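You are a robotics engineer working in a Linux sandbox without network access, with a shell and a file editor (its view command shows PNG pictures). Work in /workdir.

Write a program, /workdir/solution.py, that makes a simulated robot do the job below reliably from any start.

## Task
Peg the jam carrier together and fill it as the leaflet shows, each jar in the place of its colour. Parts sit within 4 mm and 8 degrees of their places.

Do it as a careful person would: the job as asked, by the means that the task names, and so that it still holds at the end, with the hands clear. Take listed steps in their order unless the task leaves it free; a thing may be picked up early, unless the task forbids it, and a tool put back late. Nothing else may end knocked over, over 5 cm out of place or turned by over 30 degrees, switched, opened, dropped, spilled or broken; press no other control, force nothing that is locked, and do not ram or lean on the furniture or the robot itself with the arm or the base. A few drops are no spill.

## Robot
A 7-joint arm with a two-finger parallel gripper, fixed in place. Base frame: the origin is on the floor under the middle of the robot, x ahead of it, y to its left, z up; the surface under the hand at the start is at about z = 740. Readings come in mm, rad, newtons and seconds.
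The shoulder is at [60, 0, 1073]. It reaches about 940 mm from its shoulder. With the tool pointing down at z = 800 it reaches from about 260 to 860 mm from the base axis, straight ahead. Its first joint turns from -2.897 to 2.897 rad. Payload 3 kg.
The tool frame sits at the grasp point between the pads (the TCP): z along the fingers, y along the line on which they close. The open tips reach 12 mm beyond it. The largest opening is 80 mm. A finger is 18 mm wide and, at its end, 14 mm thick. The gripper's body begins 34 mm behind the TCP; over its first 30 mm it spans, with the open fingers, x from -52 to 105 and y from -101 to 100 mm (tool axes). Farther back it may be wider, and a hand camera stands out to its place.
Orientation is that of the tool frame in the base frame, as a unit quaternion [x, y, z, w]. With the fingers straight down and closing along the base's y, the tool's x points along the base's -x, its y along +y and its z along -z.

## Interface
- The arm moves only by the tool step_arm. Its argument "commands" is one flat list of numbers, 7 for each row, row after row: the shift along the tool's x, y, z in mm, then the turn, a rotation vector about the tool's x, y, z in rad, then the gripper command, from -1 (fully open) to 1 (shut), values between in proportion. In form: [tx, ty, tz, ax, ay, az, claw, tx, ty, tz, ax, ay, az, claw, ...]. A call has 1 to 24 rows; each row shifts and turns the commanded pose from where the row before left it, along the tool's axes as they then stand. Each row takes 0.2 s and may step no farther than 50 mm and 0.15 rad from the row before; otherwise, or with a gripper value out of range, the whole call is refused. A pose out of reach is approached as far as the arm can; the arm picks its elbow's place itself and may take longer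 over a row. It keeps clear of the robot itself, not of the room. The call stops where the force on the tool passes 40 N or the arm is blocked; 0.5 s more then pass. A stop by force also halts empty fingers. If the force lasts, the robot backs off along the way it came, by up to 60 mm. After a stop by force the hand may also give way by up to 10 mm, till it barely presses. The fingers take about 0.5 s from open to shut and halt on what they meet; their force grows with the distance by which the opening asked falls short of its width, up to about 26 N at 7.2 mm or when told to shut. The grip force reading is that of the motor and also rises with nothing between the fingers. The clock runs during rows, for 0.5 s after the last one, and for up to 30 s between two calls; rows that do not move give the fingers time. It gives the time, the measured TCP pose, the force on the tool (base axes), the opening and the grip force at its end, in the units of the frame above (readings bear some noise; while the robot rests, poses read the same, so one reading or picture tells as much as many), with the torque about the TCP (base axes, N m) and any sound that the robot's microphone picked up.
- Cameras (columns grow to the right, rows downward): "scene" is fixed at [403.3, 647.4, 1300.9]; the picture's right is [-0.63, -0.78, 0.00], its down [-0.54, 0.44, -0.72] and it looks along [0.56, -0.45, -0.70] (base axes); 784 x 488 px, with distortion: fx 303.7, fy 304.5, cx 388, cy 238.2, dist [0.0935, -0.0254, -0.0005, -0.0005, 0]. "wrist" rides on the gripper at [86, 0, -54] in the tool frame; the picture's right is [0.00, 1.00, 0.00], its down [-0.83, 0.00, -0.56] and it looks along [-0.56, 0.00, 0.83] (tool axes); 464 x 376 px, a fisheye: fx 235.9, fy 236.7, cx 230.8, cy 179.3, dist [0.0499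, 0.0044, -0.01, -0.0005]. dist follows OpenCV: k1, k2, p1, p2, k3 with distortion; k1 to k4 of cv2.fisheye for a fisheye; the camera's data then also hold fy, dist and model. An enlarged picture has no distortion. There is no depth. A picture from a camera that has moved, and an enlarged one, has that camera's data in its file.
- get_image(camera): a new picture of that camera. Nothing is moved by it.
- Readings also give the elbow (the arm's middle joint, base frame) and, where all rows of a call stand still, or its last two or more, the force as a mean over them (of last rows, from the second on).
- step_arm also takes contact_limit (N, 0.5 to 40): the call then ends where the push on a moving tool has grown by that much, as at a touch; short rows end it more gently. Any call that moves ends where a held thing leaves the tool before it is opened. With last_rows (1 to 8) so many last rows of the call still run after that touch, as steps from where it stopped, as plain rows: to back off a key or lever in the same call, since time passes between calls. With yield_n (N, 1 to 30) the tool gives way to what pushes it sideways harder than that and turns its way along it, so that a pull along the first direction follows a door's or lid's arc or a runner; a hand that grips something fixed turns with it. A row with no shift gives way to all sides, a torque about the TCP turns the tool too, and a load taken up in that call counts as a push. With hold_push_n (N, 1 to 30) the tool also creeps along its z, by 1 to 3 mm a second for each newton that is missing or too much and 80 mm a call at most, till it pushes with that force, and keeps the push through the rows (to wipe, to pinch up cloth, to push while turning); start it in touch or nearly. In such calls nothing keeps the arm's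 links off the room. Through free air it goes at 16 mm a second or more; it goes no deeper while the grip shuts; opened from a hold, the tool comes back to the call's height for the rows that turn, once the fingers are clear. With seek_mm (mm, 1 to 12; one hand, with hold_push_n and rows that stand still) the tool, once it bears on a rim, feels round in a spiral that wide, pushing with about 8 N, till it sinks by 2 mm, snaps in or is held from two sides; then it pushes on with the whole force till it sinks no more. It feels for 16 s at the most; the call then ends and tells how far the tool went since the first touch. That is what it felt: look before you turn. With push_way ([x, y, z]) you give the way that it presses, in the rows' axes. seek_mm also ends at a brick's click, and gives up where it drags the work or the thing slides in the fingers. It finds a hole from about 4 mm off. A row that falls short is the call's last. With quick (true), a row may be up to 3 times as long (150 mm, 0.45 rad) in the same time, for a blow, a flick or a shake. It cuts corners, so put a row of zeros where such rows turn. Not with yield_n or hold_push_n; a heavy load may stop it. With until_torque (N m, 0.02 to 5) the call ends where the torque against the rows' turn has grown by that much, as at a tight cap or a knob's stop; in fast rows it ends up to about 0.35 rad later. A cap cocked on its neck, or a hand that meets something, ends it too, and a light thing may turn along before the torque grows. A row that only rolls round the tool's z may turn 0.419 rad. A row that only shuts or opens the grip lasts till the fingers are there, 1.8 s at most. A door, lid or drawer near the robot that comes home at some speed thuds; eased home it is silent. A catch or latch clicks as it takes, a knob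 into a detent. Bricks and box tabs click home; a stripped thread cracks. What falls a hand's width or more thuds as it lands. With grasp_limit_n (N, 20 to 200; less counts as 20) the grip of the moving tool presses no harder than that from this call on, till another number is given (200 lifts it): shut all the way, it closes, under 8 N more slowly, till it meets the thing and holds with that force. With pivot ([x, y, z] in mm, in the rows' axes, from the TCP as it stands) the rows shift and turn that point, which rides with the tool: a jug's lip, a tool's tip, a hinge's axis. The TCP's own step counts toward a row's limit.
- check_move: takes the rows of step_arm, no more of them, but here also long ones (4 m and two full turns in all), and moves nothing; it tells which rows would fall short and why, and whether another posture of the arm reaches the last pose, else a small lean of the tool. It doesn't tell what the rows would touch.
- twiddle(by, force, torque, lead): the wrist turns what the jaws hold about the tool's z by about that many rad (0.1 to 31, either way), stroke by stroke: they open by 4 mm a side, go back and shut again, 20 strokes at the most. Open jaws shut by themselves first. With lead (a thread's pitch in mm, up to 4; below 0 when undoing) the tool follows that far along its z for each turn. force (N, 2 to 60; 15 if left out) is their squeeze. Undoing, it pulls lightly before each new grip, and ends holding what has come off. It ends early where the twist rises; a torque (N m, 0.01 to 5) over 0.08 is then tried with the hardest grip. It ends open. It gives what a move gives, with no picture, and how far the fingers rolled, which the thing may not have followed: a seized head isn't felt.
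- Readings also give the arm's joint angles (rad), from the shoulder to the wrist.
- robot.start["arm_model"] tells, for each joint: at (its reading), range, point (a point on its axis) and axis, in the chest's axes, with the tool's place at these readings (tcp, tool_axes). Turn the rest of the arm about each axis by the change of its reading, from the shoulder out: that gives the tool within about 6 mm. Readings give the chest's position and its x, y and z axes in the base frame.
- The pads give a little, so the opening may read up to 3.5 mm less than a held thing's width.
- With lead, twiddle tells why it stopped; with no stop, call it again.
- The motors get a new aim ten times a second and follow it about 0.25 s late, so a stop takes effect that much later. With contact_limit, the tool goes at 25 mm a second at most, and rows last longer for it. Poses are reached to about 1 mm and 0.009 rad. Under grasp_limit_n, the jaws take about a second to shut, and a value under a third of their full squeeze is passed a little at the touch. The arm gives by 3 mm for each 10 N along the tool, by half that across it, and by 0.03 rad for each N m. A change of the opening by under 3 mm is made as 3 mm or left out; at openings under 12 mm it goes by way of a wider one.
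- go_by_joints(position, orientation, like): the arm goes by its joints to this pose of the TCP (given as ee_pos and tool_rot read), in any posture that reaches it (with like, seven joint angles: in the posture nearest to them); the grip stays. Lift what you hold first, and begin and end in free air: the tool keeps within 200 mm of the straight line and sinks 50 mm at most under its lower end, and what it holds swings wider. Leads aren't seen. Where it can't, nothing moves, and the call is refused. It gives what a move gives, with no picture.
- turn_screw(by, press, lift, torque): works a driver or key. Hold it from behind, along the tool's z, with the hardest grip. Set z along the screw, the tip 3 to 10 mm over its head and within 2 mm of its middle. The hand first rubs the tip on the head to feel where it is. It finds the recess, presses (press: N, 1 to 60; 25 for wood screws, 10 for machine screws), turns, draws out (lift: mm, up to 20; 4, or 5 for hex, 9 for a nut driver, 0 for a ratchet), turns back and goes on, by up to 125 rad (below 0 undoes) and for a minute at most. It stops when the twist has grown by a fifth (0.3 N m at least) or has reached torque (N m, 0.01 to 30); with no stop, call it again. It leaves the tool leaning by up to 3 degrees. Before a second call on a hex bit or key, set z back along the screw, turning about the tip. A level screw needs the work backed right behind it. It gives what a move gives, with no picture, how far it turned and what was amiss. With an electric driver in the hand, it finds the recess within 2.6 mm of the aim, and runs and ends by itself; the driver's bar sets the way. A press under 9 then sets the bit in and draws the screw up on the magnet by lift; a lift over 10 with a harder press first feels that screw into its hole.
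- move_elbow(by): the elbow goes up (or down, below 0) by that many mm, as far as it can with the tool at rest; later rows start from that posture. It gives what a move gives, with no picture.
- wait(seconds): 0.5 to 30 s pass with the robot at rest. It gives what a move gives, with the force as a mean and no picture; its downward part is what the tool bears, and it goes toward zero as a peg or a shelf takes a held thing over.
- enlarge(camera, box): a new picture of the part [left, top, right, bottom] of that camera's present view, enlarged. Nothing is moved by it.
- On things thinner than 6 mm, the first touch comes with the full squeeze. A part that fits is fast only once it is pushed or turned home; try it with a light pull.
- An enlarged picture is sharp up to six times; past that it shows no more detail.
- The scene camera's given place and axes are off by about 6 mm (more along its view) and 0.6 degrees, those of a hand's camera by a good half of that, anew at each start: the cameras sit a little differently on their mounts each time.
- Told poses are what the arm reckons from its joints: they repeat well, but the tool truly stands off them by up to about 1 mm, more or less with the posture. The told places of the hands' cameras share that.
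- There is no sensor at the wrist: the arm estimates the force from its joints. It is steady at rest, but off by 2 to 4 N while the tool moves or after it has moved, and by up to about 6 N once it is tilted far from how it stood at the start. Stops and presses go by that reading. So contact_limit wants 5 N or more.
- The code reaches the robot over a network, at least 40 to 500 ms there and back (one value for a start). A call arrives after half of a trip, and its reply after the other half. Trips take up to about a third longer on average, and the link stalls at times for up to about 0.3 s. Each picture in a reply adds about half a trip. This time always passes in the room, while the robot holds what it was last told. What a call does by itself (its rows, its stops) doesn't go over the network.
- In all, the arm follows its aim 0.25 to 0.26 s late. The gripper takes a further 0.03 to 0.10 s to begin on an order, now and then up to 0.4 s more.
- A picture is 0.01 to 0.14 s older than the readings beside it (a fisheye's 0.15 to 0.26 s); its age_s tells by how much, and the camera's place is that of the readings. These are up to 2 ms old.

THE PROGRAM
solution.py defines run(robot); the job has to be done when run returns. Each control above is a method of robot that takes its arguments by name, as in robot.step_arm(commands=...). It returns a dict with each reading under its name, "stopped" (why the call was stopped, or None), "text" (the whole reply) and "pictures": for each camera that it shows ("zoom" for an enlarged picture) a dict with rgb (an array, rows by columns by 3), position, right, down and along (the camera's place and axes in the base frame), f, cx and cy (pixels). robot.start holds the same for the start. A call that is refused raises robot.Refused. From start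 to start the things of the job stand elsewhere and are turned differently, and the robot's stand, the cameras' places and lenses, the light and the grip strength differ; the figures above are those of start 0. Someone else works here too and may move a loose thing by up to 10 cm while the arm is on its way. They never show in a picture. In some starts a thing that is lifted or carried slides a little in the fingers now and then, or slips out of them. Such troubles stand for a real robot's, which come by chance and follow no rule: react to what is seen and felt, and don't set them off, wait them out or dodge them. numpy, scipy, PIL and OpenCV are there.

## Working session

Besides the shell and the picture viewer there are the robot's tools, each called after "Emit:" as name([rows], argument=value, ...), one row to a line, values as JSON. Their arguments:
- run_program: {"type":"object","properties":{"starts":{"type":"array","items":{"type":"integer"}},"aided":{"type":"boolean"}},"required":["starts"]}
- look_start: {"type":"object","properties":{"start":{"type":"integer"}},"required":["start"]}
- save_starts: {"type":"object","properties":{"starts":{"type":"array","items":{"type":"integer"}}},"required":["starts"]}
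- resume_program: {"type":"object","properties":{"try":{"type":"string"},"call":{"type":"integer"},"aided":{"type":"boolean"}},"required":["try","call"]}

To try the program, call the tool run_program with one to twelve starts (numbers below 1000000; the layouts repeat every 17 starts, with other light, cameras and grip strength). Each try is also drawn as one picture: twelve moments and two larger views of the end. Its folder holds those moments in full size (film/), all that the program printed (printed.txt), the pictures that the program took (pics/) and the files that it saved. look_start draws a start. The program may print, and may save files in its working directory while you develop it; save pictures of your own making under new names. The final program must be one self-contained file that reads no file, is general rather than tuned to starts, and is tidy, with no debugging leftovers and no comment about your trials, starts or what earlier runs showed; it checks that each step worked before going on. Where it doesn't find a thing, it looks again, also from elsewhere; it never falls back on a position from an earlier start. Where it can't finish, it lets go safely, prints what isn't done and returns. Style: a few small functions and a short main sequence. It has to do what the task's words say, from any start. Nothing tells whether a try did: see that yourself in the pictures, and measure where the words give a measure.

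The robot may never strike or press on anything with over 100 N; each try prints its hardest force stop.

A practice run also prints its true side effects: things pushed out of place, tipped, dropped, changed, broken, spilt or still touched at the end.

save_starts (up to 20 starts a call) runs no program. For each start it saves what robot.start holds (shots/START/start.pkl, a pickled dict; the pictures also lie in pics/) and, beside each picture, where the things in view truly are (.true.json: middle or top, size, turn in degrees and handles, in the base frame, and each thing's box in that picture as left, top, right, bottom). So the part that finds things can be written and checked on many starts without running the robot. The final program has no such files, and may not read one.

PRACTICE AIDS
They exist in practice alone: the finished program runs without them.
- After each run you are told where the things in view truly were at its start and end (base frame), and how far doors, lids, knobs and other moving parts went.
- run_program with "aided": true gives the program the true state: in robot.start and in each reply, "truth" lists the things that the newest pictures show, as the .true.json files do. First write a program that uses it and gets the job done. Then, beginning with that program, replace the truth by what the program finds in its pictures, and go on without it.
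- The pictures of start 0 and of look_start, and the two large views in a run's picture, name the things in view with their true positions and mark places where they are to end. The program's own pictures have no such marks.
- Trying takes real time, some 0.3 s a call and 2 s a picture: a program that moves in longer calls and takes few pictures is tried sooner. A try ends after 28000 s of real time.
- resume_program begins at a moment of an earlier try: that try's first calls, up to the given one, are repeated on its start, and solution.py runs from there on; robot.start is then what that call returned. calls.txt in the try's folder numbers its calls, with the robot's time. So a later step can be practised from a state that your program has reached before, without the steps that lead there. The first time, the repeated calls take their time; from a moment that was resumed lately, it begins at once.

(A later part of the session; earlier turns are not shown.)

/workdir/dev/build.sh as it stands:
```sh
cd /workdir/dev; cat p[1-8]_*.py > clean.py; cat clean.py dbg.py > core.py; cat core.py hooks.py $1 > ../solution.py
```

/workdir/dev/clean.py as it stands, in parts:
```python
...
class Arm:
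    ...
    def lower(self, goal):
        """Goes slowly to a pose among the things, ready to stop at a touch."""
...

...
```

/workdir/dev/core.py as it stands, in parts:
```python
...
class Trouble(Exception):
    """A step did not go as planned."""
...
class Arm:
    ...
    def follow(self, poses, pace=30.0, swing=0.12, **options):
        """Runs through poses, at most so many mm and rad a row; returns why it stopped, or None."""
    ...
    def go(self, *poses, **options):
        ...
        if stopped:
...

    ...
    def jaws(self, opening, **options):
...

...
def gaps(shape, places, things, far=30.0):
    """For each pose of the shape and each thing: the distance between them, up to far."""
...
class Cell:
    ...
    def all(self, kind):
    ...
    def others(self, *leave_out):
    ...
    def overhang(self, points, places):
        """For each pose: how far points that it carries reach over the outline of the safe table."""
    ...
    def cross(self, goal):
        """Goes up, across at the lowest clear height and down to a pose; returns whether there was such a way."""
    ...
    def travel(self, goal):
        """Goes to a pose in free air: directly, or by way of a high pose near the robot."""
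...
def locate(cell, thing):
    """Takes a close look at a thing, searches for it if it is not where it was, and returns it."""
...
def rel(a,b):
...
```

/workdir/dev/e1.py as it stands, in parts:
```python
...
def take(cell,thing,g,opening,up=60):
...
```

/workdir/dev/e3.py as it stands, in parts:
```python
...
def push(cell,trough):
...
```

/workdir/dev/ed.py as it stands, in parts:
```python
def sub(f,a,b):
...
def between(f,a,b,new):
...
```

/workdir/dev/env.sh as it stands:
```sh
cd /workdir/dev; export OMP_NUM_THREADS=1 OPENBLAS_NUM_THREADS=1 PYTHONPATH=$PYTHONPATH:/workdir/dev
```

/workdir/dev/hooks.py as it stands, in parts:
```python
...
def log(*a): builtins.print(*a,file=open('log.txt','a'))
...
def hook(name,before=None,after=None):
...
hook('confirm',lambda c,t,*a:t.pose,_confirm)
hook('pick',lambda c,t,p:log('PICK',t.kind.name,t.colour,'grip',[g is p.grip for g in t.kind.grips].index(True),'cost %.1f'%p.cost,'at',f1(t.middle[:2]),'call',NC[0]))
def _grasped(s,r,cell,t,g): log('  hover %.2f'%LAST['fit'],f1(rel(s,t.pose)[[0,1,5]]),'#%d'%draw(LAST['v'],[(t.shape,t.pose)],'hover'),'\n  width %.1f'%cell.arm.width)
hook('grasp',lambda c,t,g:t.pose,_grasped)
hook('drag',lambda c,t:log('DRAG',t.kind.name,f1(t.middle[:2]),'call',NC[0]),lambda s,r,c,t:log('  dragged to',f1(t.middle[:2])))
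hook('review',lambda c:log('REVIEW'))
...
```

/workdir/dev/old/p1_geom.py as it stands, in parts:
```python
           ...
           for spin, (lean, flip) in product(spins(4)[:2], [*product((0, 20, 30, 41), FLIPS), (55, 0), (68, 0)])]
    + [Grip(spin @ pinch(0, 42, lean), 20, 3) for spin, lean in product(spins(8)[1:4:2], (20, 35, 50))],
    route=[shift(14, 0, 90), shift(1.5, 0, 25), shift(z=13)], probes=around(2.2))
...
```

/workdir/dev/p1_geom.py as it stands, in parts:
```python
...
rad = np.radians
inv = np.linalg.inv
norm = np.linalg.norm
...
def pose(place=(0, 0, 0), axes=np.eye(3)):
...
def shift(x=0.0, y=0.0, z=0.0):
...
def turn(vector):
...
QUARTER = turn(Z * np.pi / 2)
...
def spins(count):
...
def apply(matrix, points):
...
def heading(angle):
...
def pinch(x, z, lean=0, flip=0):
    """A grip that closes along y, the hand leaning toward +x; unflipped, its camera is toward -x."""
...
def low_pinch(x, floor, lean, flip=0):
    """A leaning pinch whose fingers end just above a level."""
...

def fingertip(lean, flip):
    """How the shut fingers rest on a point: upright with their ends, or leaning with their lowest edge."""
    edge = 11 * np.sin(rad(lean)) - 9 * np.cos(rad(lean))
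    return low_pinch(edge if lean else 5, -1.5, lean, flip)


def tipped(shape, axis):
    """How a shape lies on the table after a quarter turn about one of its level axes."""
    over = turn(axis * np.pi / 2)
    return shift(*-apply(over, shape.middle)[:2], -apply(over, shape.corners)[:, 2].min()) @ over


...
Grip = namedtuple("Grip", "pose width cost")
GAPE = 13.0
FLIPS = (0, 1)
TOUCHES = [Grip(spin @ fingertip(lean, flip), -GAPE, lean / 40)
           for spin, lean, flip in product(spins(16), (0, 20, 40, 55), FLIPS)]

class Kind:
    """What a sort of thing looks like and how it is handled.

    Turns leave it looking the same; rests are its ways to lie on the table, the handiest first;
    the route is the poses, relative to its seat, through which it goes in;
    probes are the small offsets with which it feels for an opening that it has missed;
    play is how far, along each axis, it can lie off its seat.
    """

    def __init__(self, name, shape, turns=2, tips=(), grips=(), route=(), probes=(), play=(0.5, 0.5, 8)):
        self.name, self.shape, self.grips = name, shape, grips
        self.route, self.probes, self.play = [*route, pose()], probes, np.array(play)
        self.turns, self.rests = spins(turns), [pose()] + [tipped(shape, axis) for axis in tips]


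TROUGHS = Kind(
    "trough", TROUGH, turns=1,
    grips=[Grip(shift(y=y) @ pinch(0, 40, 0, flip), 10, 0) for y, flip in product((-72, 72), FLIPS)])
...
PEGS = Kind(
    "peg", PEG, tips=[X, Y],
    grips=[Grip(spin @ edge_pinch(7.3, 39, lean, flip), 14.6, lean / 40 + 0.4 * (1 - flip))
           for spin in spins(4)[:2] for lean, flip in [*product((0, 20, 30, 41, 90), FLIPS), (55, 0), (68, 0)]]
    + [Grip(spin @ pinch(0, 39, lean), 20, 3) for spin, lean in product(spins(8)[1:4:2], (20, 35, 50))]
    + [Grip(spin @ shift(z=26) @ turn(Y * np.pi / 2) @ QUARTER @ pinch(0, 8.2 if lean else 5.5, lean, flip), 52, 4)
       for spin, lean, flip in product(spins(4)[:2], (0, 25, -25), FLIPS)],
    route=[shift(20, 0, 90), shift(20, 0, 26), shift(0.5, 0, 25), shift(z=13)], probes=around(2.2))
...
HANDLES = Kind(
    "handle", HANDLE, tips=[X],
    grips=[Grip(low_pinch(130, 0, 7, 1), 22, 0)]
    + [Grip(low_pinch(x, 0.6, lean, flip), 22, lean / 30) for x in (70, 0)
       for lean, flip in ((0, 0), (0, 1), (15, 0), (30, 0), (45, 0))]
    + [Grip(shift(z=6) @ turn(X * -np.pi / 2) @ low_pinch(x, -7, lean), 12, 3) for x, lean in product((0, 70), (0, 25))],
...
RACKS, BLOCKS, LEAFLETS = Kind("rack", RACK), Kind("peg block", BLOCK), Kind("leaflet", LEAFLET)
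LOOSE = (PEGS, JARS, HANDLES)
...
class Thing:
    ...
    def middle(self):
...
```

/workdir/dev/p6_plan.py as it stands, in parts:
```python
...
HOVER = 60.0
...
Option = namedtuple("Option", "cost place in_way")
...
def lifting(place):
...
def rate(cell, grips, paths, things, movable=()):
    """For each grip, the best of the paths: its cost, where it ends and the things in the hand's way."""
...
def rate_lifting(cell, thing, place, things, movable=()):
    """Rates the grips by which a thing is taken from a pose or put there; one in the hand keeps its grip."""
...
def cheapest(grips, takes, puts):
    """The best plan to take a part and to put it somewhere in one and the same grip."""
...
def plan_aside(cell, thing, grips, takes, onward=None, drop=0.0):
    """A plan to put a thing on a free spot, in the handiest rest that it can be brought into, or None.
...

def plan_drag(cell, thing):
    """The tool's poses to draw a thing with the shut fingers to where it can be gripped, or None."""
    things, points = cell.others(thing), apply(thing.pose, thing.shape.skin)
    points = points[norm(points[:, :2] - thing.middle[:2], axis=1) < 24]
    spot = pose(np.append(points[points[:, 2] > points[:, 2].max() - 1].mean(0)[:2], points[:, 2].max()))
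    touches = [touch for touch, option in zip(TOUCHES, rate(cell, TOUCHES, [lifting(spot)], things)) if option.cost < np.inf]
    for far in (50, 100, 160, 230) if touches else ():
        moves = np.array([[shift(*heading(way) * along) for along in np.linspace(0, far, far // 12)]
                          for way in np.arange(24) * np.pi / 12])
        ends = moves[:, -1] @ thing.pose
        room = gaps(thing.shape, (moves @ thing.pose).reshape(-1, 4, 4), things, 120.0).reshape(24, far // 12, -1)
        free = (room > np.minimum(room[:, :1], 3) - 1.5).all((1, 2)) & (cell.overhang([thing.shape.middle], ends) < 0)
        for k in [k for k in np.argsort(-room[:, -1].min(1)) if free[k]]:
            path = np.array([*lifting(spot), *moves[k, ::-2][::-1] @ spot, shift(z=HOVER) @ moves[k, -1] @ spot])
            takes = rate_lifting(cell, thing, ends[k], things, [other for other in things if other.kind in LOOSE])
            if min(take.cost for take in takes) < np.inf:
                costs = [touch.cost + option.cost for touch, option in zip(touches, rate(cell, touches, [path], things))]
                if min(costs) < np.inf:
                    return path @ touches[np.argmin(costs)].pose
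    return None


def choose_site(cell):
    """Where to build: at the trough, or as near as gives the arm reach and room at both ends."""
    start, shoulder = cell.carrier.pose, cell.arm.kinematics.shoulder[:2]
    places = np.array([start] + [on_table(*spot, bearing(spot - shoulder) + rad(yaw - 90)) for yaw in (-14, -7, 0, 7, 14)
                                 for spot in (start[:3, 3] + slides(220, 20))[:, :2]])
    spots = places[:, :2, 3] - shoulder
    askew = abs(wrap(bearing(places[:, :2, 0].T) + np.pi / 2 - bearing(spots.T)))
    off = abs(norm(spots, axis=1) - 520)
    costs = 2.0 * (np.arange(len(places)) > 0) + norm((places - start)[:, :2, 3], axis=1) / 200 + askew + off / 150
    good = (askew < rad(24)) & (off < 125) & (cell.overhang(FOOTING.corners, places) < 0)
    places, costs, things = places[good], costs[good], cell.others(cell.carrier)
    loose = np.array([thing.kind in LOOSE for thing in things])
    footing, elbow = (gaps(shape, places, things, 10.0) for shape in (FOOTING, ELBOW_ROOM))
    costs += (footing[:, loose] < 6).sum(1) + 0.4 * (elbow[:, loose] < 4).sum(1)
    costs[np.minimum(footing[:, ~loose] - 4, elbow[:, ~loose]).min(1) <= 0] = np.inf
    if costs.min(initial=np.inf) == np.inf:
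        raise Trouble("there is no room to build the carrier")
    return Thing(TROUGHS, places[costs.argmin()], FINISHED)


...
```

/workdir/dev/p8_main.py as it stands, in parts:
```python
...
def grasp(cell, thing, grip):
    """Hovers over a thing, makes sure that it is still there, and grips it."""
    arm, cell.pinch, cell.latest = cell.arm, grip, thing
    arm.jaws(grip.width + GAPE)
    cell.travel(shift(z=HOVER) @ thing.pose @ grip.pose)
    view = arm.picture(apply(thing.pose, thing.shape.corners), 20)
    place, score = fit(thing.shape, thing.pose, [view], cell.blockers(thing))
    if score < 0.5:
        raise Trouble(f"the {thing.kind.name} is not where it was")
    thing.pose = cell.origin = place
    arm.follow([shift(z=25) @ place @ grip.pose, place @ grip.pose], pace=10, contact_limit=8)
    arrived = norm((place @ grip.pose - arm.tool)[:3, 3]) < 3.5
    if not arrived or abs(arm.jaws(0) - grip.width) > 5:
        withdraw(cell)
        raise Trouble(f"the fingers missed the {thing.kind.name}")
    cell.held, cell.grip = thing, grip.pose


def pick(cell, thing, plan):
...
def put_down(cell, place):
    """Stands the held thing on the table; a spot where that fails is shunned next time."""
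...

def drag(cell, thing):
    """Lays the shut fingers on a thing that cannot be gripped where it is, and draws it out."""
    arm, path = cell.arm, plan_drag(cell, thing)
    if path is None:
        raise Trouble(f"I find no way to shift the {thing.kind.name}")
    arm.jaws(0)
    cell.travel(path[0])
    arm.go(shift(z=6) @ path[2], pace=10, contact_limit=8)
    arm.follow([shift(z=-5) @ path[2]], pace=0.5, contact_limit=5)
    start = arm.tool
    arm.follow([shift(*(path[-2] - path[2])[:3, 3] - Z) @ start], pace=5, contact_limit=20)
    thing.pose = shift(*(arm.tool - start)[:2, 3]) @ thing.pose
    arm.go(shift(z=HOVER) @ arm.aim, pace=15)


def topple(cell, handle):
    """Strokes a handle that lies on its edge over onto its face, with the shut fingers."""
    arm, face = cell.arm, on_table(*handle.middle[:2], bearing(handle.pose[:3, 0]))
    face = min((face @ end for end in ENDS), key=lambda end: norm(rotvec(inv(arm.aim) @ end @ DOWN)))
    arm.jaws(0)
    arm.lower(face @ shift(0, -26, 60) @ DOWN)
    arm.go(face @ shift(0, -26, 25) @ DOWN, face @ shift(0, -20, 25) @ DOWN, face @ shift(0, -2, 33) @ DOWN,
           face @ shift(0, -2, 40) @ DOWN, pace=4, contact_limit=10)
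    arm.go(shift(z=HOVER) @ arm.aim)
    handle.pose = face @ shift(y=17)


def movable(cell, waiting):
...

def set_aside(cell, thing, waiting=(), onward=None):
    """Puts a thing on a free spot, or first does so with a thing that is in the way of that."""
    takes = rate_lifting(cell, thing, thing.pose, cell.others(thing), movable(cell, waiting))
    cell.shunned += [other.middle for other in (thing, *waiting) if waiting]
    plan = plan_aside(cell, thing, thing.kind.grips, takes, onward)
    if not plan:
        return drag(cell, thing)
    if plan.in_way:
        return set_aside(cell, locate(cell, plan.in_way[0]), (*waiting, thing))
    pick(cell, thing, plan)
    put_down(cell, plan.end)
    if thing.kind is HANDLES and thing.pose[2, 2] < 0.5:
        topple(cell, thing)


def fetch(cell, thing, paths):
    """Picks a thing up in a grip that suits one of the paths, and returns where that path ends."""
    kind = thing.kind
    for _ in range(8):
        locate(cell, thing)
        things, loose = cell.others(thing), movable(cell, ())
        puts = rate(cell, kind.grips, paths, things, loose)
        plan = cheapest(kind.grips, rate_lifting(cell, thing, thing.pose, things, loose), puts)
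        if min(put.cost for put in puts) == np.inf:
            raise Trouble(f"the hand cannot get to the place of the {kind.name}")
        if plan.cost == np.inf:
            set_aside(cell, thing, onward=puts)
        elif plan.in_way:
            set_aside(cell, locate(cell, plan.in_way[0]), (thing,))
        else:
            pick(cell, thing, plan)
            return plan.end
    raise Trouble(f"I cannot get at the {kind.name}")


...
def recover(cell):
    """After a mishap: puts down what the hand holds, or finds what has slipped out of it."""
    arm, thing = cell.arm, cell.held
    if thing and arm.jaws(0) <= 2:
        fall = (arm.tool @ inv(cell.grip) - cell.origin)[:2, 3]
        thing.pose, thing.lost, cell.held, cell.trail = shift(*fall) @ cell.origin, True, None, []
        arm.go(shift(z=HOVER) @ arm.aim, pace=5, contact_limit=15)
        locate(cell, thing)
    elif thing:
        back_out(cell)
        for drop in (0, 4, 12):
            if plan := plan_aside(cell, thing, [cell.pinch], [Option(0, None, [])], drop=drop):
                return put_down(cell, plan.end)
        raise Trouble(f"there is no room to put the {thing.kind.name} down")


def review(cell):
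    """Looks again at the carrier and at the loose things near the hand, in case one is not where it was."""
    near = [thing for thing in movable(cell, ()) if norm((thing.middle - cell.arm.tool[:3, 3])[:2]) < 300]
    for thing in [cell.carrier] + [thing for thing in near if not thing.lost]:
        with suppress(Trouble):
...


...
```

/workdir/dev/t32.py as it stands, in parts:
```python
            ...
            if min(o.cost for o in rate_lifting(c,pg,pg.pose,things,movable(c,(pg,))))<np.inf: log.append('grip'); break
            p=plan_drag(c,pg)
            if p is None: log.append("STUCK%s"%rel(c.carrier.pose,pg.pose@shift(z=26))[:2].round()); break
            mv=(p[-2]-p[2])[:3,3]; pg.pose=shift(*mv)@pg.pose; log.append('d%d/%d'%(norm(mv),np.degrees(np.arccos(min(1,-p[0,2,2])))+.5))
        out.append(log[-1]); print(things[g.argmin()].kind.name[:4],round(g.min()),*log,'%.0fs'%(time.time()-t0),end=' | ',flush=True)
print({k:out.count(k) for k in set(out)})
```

```bash
cd /workdir/dev; . ./env.sh
cat > /tmp/e.py <<'E'
from ed import *
between('p1_geom.py','def fingertip','def tipped','')
between('p1_geom.py','TOUCHES = ','\n\nclass Kind','''PUSHES = [Grip(spin @ low_pinch(3 * np.sin(rad(lean)), 0.5, lean, flip), -GAPE, lean / 40)
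          for spin, lean, flip in product(spins(12), (0, 25, 50), FLIPS)]
''')
between('p6_plan.py','def plan_drag','def choose_site','''def plan_push(cell, thing):
    """The tool's poses to push a thing with the shut fingers to where it can be gripped, and its end pose."""
    things, points = cell.others(thing), apply(thing.pose, thing.shape.skin)
    loose, foot = [other for other in things if other.kind in LOOSE], np.append(thing.middle[:2], points[:, 2].min())
    ways, starts, pushes = np.array([heading(k * np.pi / 10) for k in range(20)]), [], {}
    for way in ways:
        ahead = points[abs((points - foot) @ np.cross(Z, way)) < 18] - foot
        starts.append(pose(foot + way * ((ahead @ way).min() - 22)))
    for far in (50, 100, 160):
        moves = np.array([[shift(*way * along) for along in np.linspace(0, far, far // 12)] for way in ways])
        ends = moves[:, -1] @ thing.pose
        room = gaps(thing.shape, (moves @ thing.pose).reshape(-1, 4, 4), things, 120.0).reshape(len(ways), far // 12, -1)
        free = (room > np.minimum(room[:, :1], 3) - 3).all((1, 2)) & (cell.overhang([thing.shape.middle], ends) < 0)
        for k in [k for k in np.argsort(-room[:, -1].min(1)) if free[k]]:
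            if k not in pushes:
                options = rate(cell, PUSHES, [lifting(starts[k])], cell.others())
                pushes[k] = [push for push, option in zip(PUSHES, options) if option.cost < np.inf]
            if pushes[k] and min(take.cost for take in rate_lifting(cell, thing, ends[k], things, loose)) < np.inf:
                stroke = shift(*ways[k] * 10) @ moves[k, ::-2][::-1] @ starts[k]
                path = np.array([*lifting(starts[k]), *stroke, shift(z=HOVER) @ stroke[-1]])
                costs = [push.cost + option.cost for push, option in zip(pushes[k], rate(cell, pushes[k], [path], things))]
                if min(costs) < np.inf:
                    return path @ pushes[k][np.argmin(costs)].pose, ends[k]
    raise Trouble(f"I find no way to shift the {thing.kind.name}")


''')
between('p8_main.py','def drag(','def topple','''def push_out(cell, thing):
    """Pushes a thing that cannot be gripped where it is into the open, with the shut fingers."""
    arm, (path, end) = cell.arm, plan_push(cell, thing)
    arm.jaws(0)
    cell.travel(path[0])
    if not arm.follow([path[2]], pace=10, contact_limit=8):
        arm.follow([path[-2]], pace=5, contact_limit=10)
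        thing.pose = end
    arm.go(shift(z=HOVER) @ arm.aim, pace=15)


''')
sub('p8_main.py','return drag(cell, thing)','return push_out(cell, thing)')
sub('hooks.py',"hook('drag',lambda c,t:log('DRAG'","hook('push_out',lambda c,t:log('PUSH'")
E
python3 /tmp/e.py; sh build.sh; python3 - <<'E'
s=open('t32.py').read()
i=s.index('            p=plan_drag'); j=s.index('        out.append')
s=s[:i]+'''            try: p,e=plan_push(c,pg)
            except Trouble: log.append("STUCK%s"%rel(c.carrier.pose,pg.pose@shift(z=26))[:2].round()); break
            log.append('p%d/%d'%(norm((e-pg.pose)[:3,3])+.5,np.degrees(np.arccos(min(1,-p[0,2,2])))+.5)); pg.pose=e
'''+s[j:]
open('t32.py','w').write(s)
E
time timeout 550 python3 t32.py
```

```text
trou 28 p50/25 grip 6s | trou 22 grip 1s | trou 18 p50/0 grip 6s | trou 20 STUCK[-174.  -18.] 12s | peg  26 grip 0s | trou 5 STUCK[ -37. -106.] 20s | peg  12 grip 1s | rack 38 p50/25 grip 6s | jar 7 grip 0s | rack 11 grip 1s | trou 34 grip 1s | rack 17 grip 1s | trou 26 grip 1s | trou 5 p50/25 grip 6s | trou 8 STUCK[ -73. -112.] 20s | hand 7 grip 1s | trou 22 grip 1s | rack 5 p50/0 grip 6s | rack 10 grip 0s | trou 24 grip 1s | trou 33 grip 1s | trou 18 grip 1s | rack 19 STUCK[-188.   78.] 13s | jar 25 grip 1s | rack 10 STUCK[-190.   34.] 23s | trou 32 grip 1s | trou 23 grip 2s | trou 30 grip 1s | trou 35 grip 1s | peg  13 p50/25 grip 11s | trou 11 grip 1s | peg  13 grip 0s | rack 0 STUCK[-188.  115.] 12s | trou 27 grip 1s | hand 17 grip 1s | trou 21 STUCK[174.   7.] 13s | trou 26 grip 1s | hand 0 grip 1s | rack 14 grip 0s | peg 26 grip 0s | jar 7 grip 0s | peg 23 grip 1s | trou 34 grip 1s | trou 21 STUCK[ 21. 124.] 20s | trou 3 p50/25 grip 19s | trou 37 grip 1s | trou 13 grip 1s | trou 37 grip 1s | trou 4 STUCK[ 49. 106.] 5s | trou 4 STUCK[-158.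   64.] 12s | trou 3 STUCK[131.   3.] 7s | trou 2 STUCK[147. -12.] 12s | peg 4 STUCK[-234.   -7.] 17s | peg  9 p50/25 grip 2s | jar 2 STUCK[140.  87.] 7s | trou 29 grip 1s | peg  9 p50/0 grip 3s | rack 12 grip 1s | trou 2 grip 1s | trou 19 grip 1s | rack 3 STUCK[-130. -136.] 5s | rack 9 grip 1s | peg  0 STUCK[-246.  -64.] 4s | trou 18 grip 1s | {'STUCK[ 49. 106.]': 1, 'STUCK[ 21. 124.]': 1, 'STUCK[-188.  115.]': 1, 'STUCK[-246.  -64.]': 1, 'STUCK[140.  87.]': 1, 'grip': 48, 'STUCK[ -73. -112.]': 1, 'STUCK[131.   3.]': 1, 'STUCK[147. -12.]': 1, 'STUCK[174.   7.]': 1, 'STUCK[-158.   64.]': 1, 'STUCK[-174.  -18.]': 1, 'STUCK[ -37. -106.]': 1, 'STUCK[-190.   34.]': 1, 'STUCK[-130. -136.]': 1, 'STUCK[-188.   78.]': 1, 'STUCK[-234.   -7.]': 1}
real	4m56.686s
user	4m53.570s
sys	0m0.275s
```

```bash
cd /workdir/dev; . ./env.sh; cat > /tmp/e.py <<'E'
from ed import *
sub('p1_geom.py','''product(spins(8)[1:4:2], (20, 35, 50))]
    + [Grip(spin @ shift(z=26) @ turn(Y * np.pi / 2) @ QUARTER @ pinch(0, 8.2 if lean else 5.5, lean, flip), 52, 4)
       for spin, lean, flip in product(spins(4)[:2], (0, 25, -25), FLIPS)],''','''product(spins(8)[1:4:2], (20, 35, 50))],''')
between('p1_geom.py','PUSHES = ','\n\nclass Kind','''REACHES = [Grip(spin @ low_pinch(3 * np.sin(rad(lean)), 0, lean, flip), -GAPE, lean / 40)
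           for spin, lean, flip in product(spins(12), (0, 20, 45), FLIPS)]
''')
between('p6_plan.py','def plan_push','def choose_site','''def footprint(cell, thing):
    """The point under a thing's middle on which it rests, with the axes of the nearest fixed thing."""
    fixed = [other for other in cell.others(thing) if other.kind in (TROUGHS, RACKS, BLOCKS, LEAFLETS)]
    nearest = fixed[(gaps(thing.shape, thing.pose[None], fixed, 120.0)[0] - [25 * (f.kind is TROUGHS) for f in fixed]).argmin()]
    return pose((*thing.middle[:2], apply(thing.pose, thing.shape.corners)[:, 2].min()), nearest.pose[:3, :3])


def plan_scoop(cell, peg, movable):
    """A plan to take a peg that lies in a tight spot at any angle, so that it turns as the fingers shut; or None."""
    frame = inv(peg.pose) @ footprint(cell, peg)
    grips = [Grip(frame @ reach.pose, 46, reach.cost) for reach in REACHES]
    takes = rate(cell, grips, [lifting(peg.pose)], cell.others(peg), movable)
    plan = cheapest(grips, takes, [Option(2 * abs(grip.pose[2, 1]), None, []) for grip in grips])
    return plan if plan.cost < np.inf else None


def plan_push(cell, thing):
    """The tool's poses to push a thing with the shut fingers to where it can be gripped, and its end pose."""
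    things, foot = cell.others(thing), footprint(cell, thing)
    loose = [other for other in things if other.kind in LOOSE]
    frames, starts, reaches = [foot @ spin for spin in spins(12)], [], {}
    for frame in frames:
        points = apply(inv(frame) @ thing.pose, thing.shape.skin)
        starts.append(frame @ shift(points[abs(points[:, 1]) < 18, 0].min() - 22))
    for far in (50, 100, 160):
        moves = np.array([[shift(*frame[:3, 0] * along) for along in np.linspace(0, far, far // 12)] for frame in frames])
        ends = moves[:, -1] @ thing.pose
        room = gaps(thing.shape, (moves @ thing.pose).reshape(-1, 4, 4), things, 120.0).reshape(12, far // 12, -1)
        free = (room > np.minimum(room[:, :1], 3) - 3).all((1, 2)) & (cell.overhang([thing.shape.middle], ends) < 0)
        for k in [k for k in np.argsort(-room[:, -1].min(1)) if free[k]]:
            if k not in reaches:
                options = rate(cell, REACHES, [lifting(starts[k])], cell.others())
                reaches[k] = [reach for reach, option in zip(REACHES, options) if option.cost < np.inf]
            if reaches[k] and min(take.cost for take in rate_lifting(cell, thing, ends[k], things, loose)) < np.inf:
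                stroke = moves[k, ::-2][::-1] @ starts[k] @ shift(10)
                path = np.array([*lifting(starts[k]), *stroke, shift(z=HOVER) @ stroke[-1]])
                costs = [reach.cost + option.cost for reach, option in zip(reaches[k], rate(cell, reaches[k], [path], things))]
                if min(costs) < np.inf:
                    return path @ reaches[k][np.argmin(costs)].pose, ends[k]
    raise Trouble(f"I find no way to shift the {thing.kind.name}")


''')
f='p8_main.py'
sub(f,'''    if not arrived or abs(arm.jaws(0) - grip.width) > 5:
''','''    if not arrived or not 2 < arm.jaws(0) < grip.width + 8:
''')
between(f,'def set_aside','def fetch','''def lay_down(cell):
    """Puts the held thing on a free spot, however it sits in the fingers."""
    for drop in (0, 4, 12):
        if plan := plan_aside(cell, cell.held, [cell.pinch], [Option(0, None, [])], drop=drop):
            return put_down(cell, plan.end)
    raise Trouble(f"there is no room to put the {cell.held.kind.name} down")


def set_aside(cell, thing, waiting=(), onward=None):
    """Puts a thing on a free spot, or first does so with a thing that is in the way of that."""
    cell.shunned += [other.middle for other in (thing, *waiting) if waiting]
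    takes = rate_lifting(cell, thing, thing.pose, cell.others(thing), movable(cell, waiting))
    plan = plan_aside(cell, thing, thing.kind.grips, takes, onward)
    if not plan and thing.kind is PEGS:
        plan = plan_scoop(cell, thing, movable(cell, waiting))
    if not plan:
        return push_out(cell, thing)
    if plan.in_way:
        return set_aside(cell, locate(cell, plan.in_way[0]), (*waiting, thing))
    pick(cell, thing, plan)
    if plan.end is None:
        return lay_down(cell)
    put_down(cell, plan.end)
    if thing.kind is HANDLES and thing.pose[2, 2] < 0.5:
        topple(cell, thing)


''')
between(f,'''        for drop in (0, 4, 12):
            if plan := plan_aside(cell, thing, [cell.pinch]''','def review','''        lay_down(cell)


''')
sub('hooks.py',"[g is p.grip for g in t.kind.grips].index(True)","[*(g is p.grip for g in t.kind.grips),True].index(True)")
E
python3 /tmp/e.py; sh build.sh; python3 - <<'E'
s=open('t32.py').read()
s=s.replace("            try: p,e","            if (q:=plan_scoop(c,pg,movable(c,(pg,)))): log+=['%d'%len(q.in_way),'scoop']; break\n            try: p,e")
open('t32.py','w').write(s)
E
time timeout 550 python3 t32.py
```

```text
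trou 28 0 scoop 2s | trou 22 grip 1s | trou 18 0 scoop 3s | trou 20 STUCK[-174.  -18.] 12s | peg  26 grip 0s | trou 5 0 scoop 3s | peg  12 grip 1s | rack 38 0 scoop 2s | jar 7 grip 0s | rack 11 grip 1s | trou 34 grip 0s | rack 17 grip 1s | trou 26 0 scoop 1s | trou 5 0 scoop 1s | trou 8 0 scoop 2s | hand 7 grip 1s | trou 22 0 scoop 1s | rack 5 0 scoop 2s | rack 10 1 scoop 1s | trou 24 0 scoop 2s | trou 33 grip 1s | trou 18 grip 1s | rack 19 STUCK[-188.   78.] 8s | jar 25 1 scoop 2s | rack 10 0 scoop 2s | trou 32 grip 0s | trou 23 0 scoop 3s | trou 30 grip 0s | trou 35 grip 1s | peg  13 0 scoop 2s | trou 11 grip 1s | peg  13 grip 0s | rack 0 STUCK[-188.  115.] 9s | trou 27 1 scoop 2s | hand 17 0 scoop 1s | trou 21 1 scoop 2s | trou 26 0 scoop 2s | hand 0 grip 0s | rack 14 grip 0s | peg 26 grip 0s | jar 7 grip 0s | peg 23 1 scoop 2s | trou 34 0 scoop 1s | trou 21 1 scoop 2s | trou 3 0 scoop 2s | trou 37 grip 1s | trou 13 grip 0s | trou 37 0 scoop 2s | trou 4 2 scoop 1s | trou 4 0 scoop 1s | trou 3 STUCK[131.   3.] 6s | trou 2 STUCK[147. -12.] 8s | peg 4 1 scoop 2s | peg  9 0 scoop 1s | jar 2 1 scoop 2s | trou 29 0 scoop 1s | peg  9 0 scoop 1s | rack 12 0 scoop 1s | trou 2 2 scoop 2s | trou 19 0 scoop 2s | rack 3 1 scoop 1s | rack 9 0 scoop 1s | peg  0 0 scoop 1s | trou 18 1 scoop 2s | {'STUCK[-174.  -18.]': 1, 'grip': 21, 'STUCK[131.   3.]': 1, 'STUCK[-188.   78.]': 1, 'STUCK[-188.  115.]': 1, 'STUCK[147. -12.]': 1, 'scoop': 38}
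real	1m57.816s
user	1m56.684s
sys	0m0.205s
```

```bash
cd /workdir/dev; . ./env.sh
echo "ATTEMPTS=5" >> drop.py; sh build.sh drop.py; python3 -m pyflakes clean.py 2>/dev/null; (timeout 560 python3 t15.py 0 3 7 10 > /tmp/o1.txt 2>&1 &) ; timeout 560 python3 t15.py 12 13 14 15 > /tmp/o2.txt 2>&1; sleep 20; cat /tmp/o1.txt /tmp/o2.txt
```

```text
0 pe13:0.0>(701,114°) | en0:0.0 en0:0.0 pe2:2.3 pe14:3.8>(232,112°) pe3:2.0 pe2:2.2 pe2:2.1 sh0:1.5 sh0:1.5 lo0:2.0 ja1:1.9 ja4:3.4 ja1:1.9 ja5:4.4 ja0:0.9 ja3:2.9>(257,69°) ja0:0.9 ha0:0.7 pe1:1.1 pe6:3.3 100
3 ja0:0.5>(637,16°) tr3:0.0>(56,74°) | en0:0.0 en0:0.0 pe3:3.0 pe2:2.6 pe2:2.2 pe2:2.2 sh0:1.5 sh0:1.5 lo0:2.0 ja1:2.0 ja0:0.5>(802,175°) ja4:3.3 ja1:1.9 ja5:5.1 ja0:0.9 ja0:1.0 ha0:0.7 pe1:1.6 pe1:1.3 82
7 ha0:0.1>(185,163°) | en0:0.0 en0:0.0 ja0:0.0>(420,104°) pe2:2.6 ja0:0.0>(773,164°) pe3:1.8 pe2:2.4 pe2:2.2 sh0:1.6 sh0:1.5 lo0:2.0 ja1:1.9 ja4:3.3 ja1:1.9 ja5:4.6 ja0:0.9 ja0:0.9 ha0:0.7 pe1:1.2 pe10:4.0 138
12 | en0:0.0 en0:0.0 pe13:2.4>(560,20°) pe2:2.4 pe3:1.9 pe2:2.1 pe13:3.7>(304,170°) pe2:2.1 sh0:1.5 sh0:1.5 lo0:2.0 ja1:1.9 ja4:3.6 ja1:1.9 ja5:4.5 ja0:0.9 ja0:0.9 ha0:2.6 pe16:2.3>(855,47°) pe1:1.1 pe0:1.5 91
13 tr3:0.0>(28,54°) | en0:0.0 en0:0.0 pe13:2.6>(395,141°) pe2:2.2 pe12:5.6>(455,100°) ja0:0.0>(218,149°) pe3:1.8 pe2:2.2 pe2:2.2 sh0:1.5 sh0:1.5 lo0:2.0 ja1:1.9 ja4:3.2 ja1:1.9 ja5:4.4 ja0:0.9 ja0:0.9 ha1:0.7>(423,127°) ha0:0.7 pe1:1.3 pe0:1.5 114
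14 | en0:0.0 en0:0.0 pe2:2.2 pe2:2.7 pe13:2.1>(420,28°) pe2:2.1 pe2:2.7 sh0:1.5 sh0:1.5 lo0:2.0 ja1:1.9 ja4:3.3 ja1:1.9 ja4:3.5 ja0:0.9 ja0:0.9 ha0:0.7 pe1:1.4 pe1:1.2 80
15 | en0:0.0 en0:0.0 pe2:3.2 pe2:3.2 pe2:2.4 pe2:2.2 sh0:1.5 sh0:1.5 lo0:2.0 ja4:3.0 ja4:3.3 ja1:1.9 ja5:4.7 ja0:0.9 ja0:0.9 ha0:0.7 pe1:1.3 pe1:1.3 73
```

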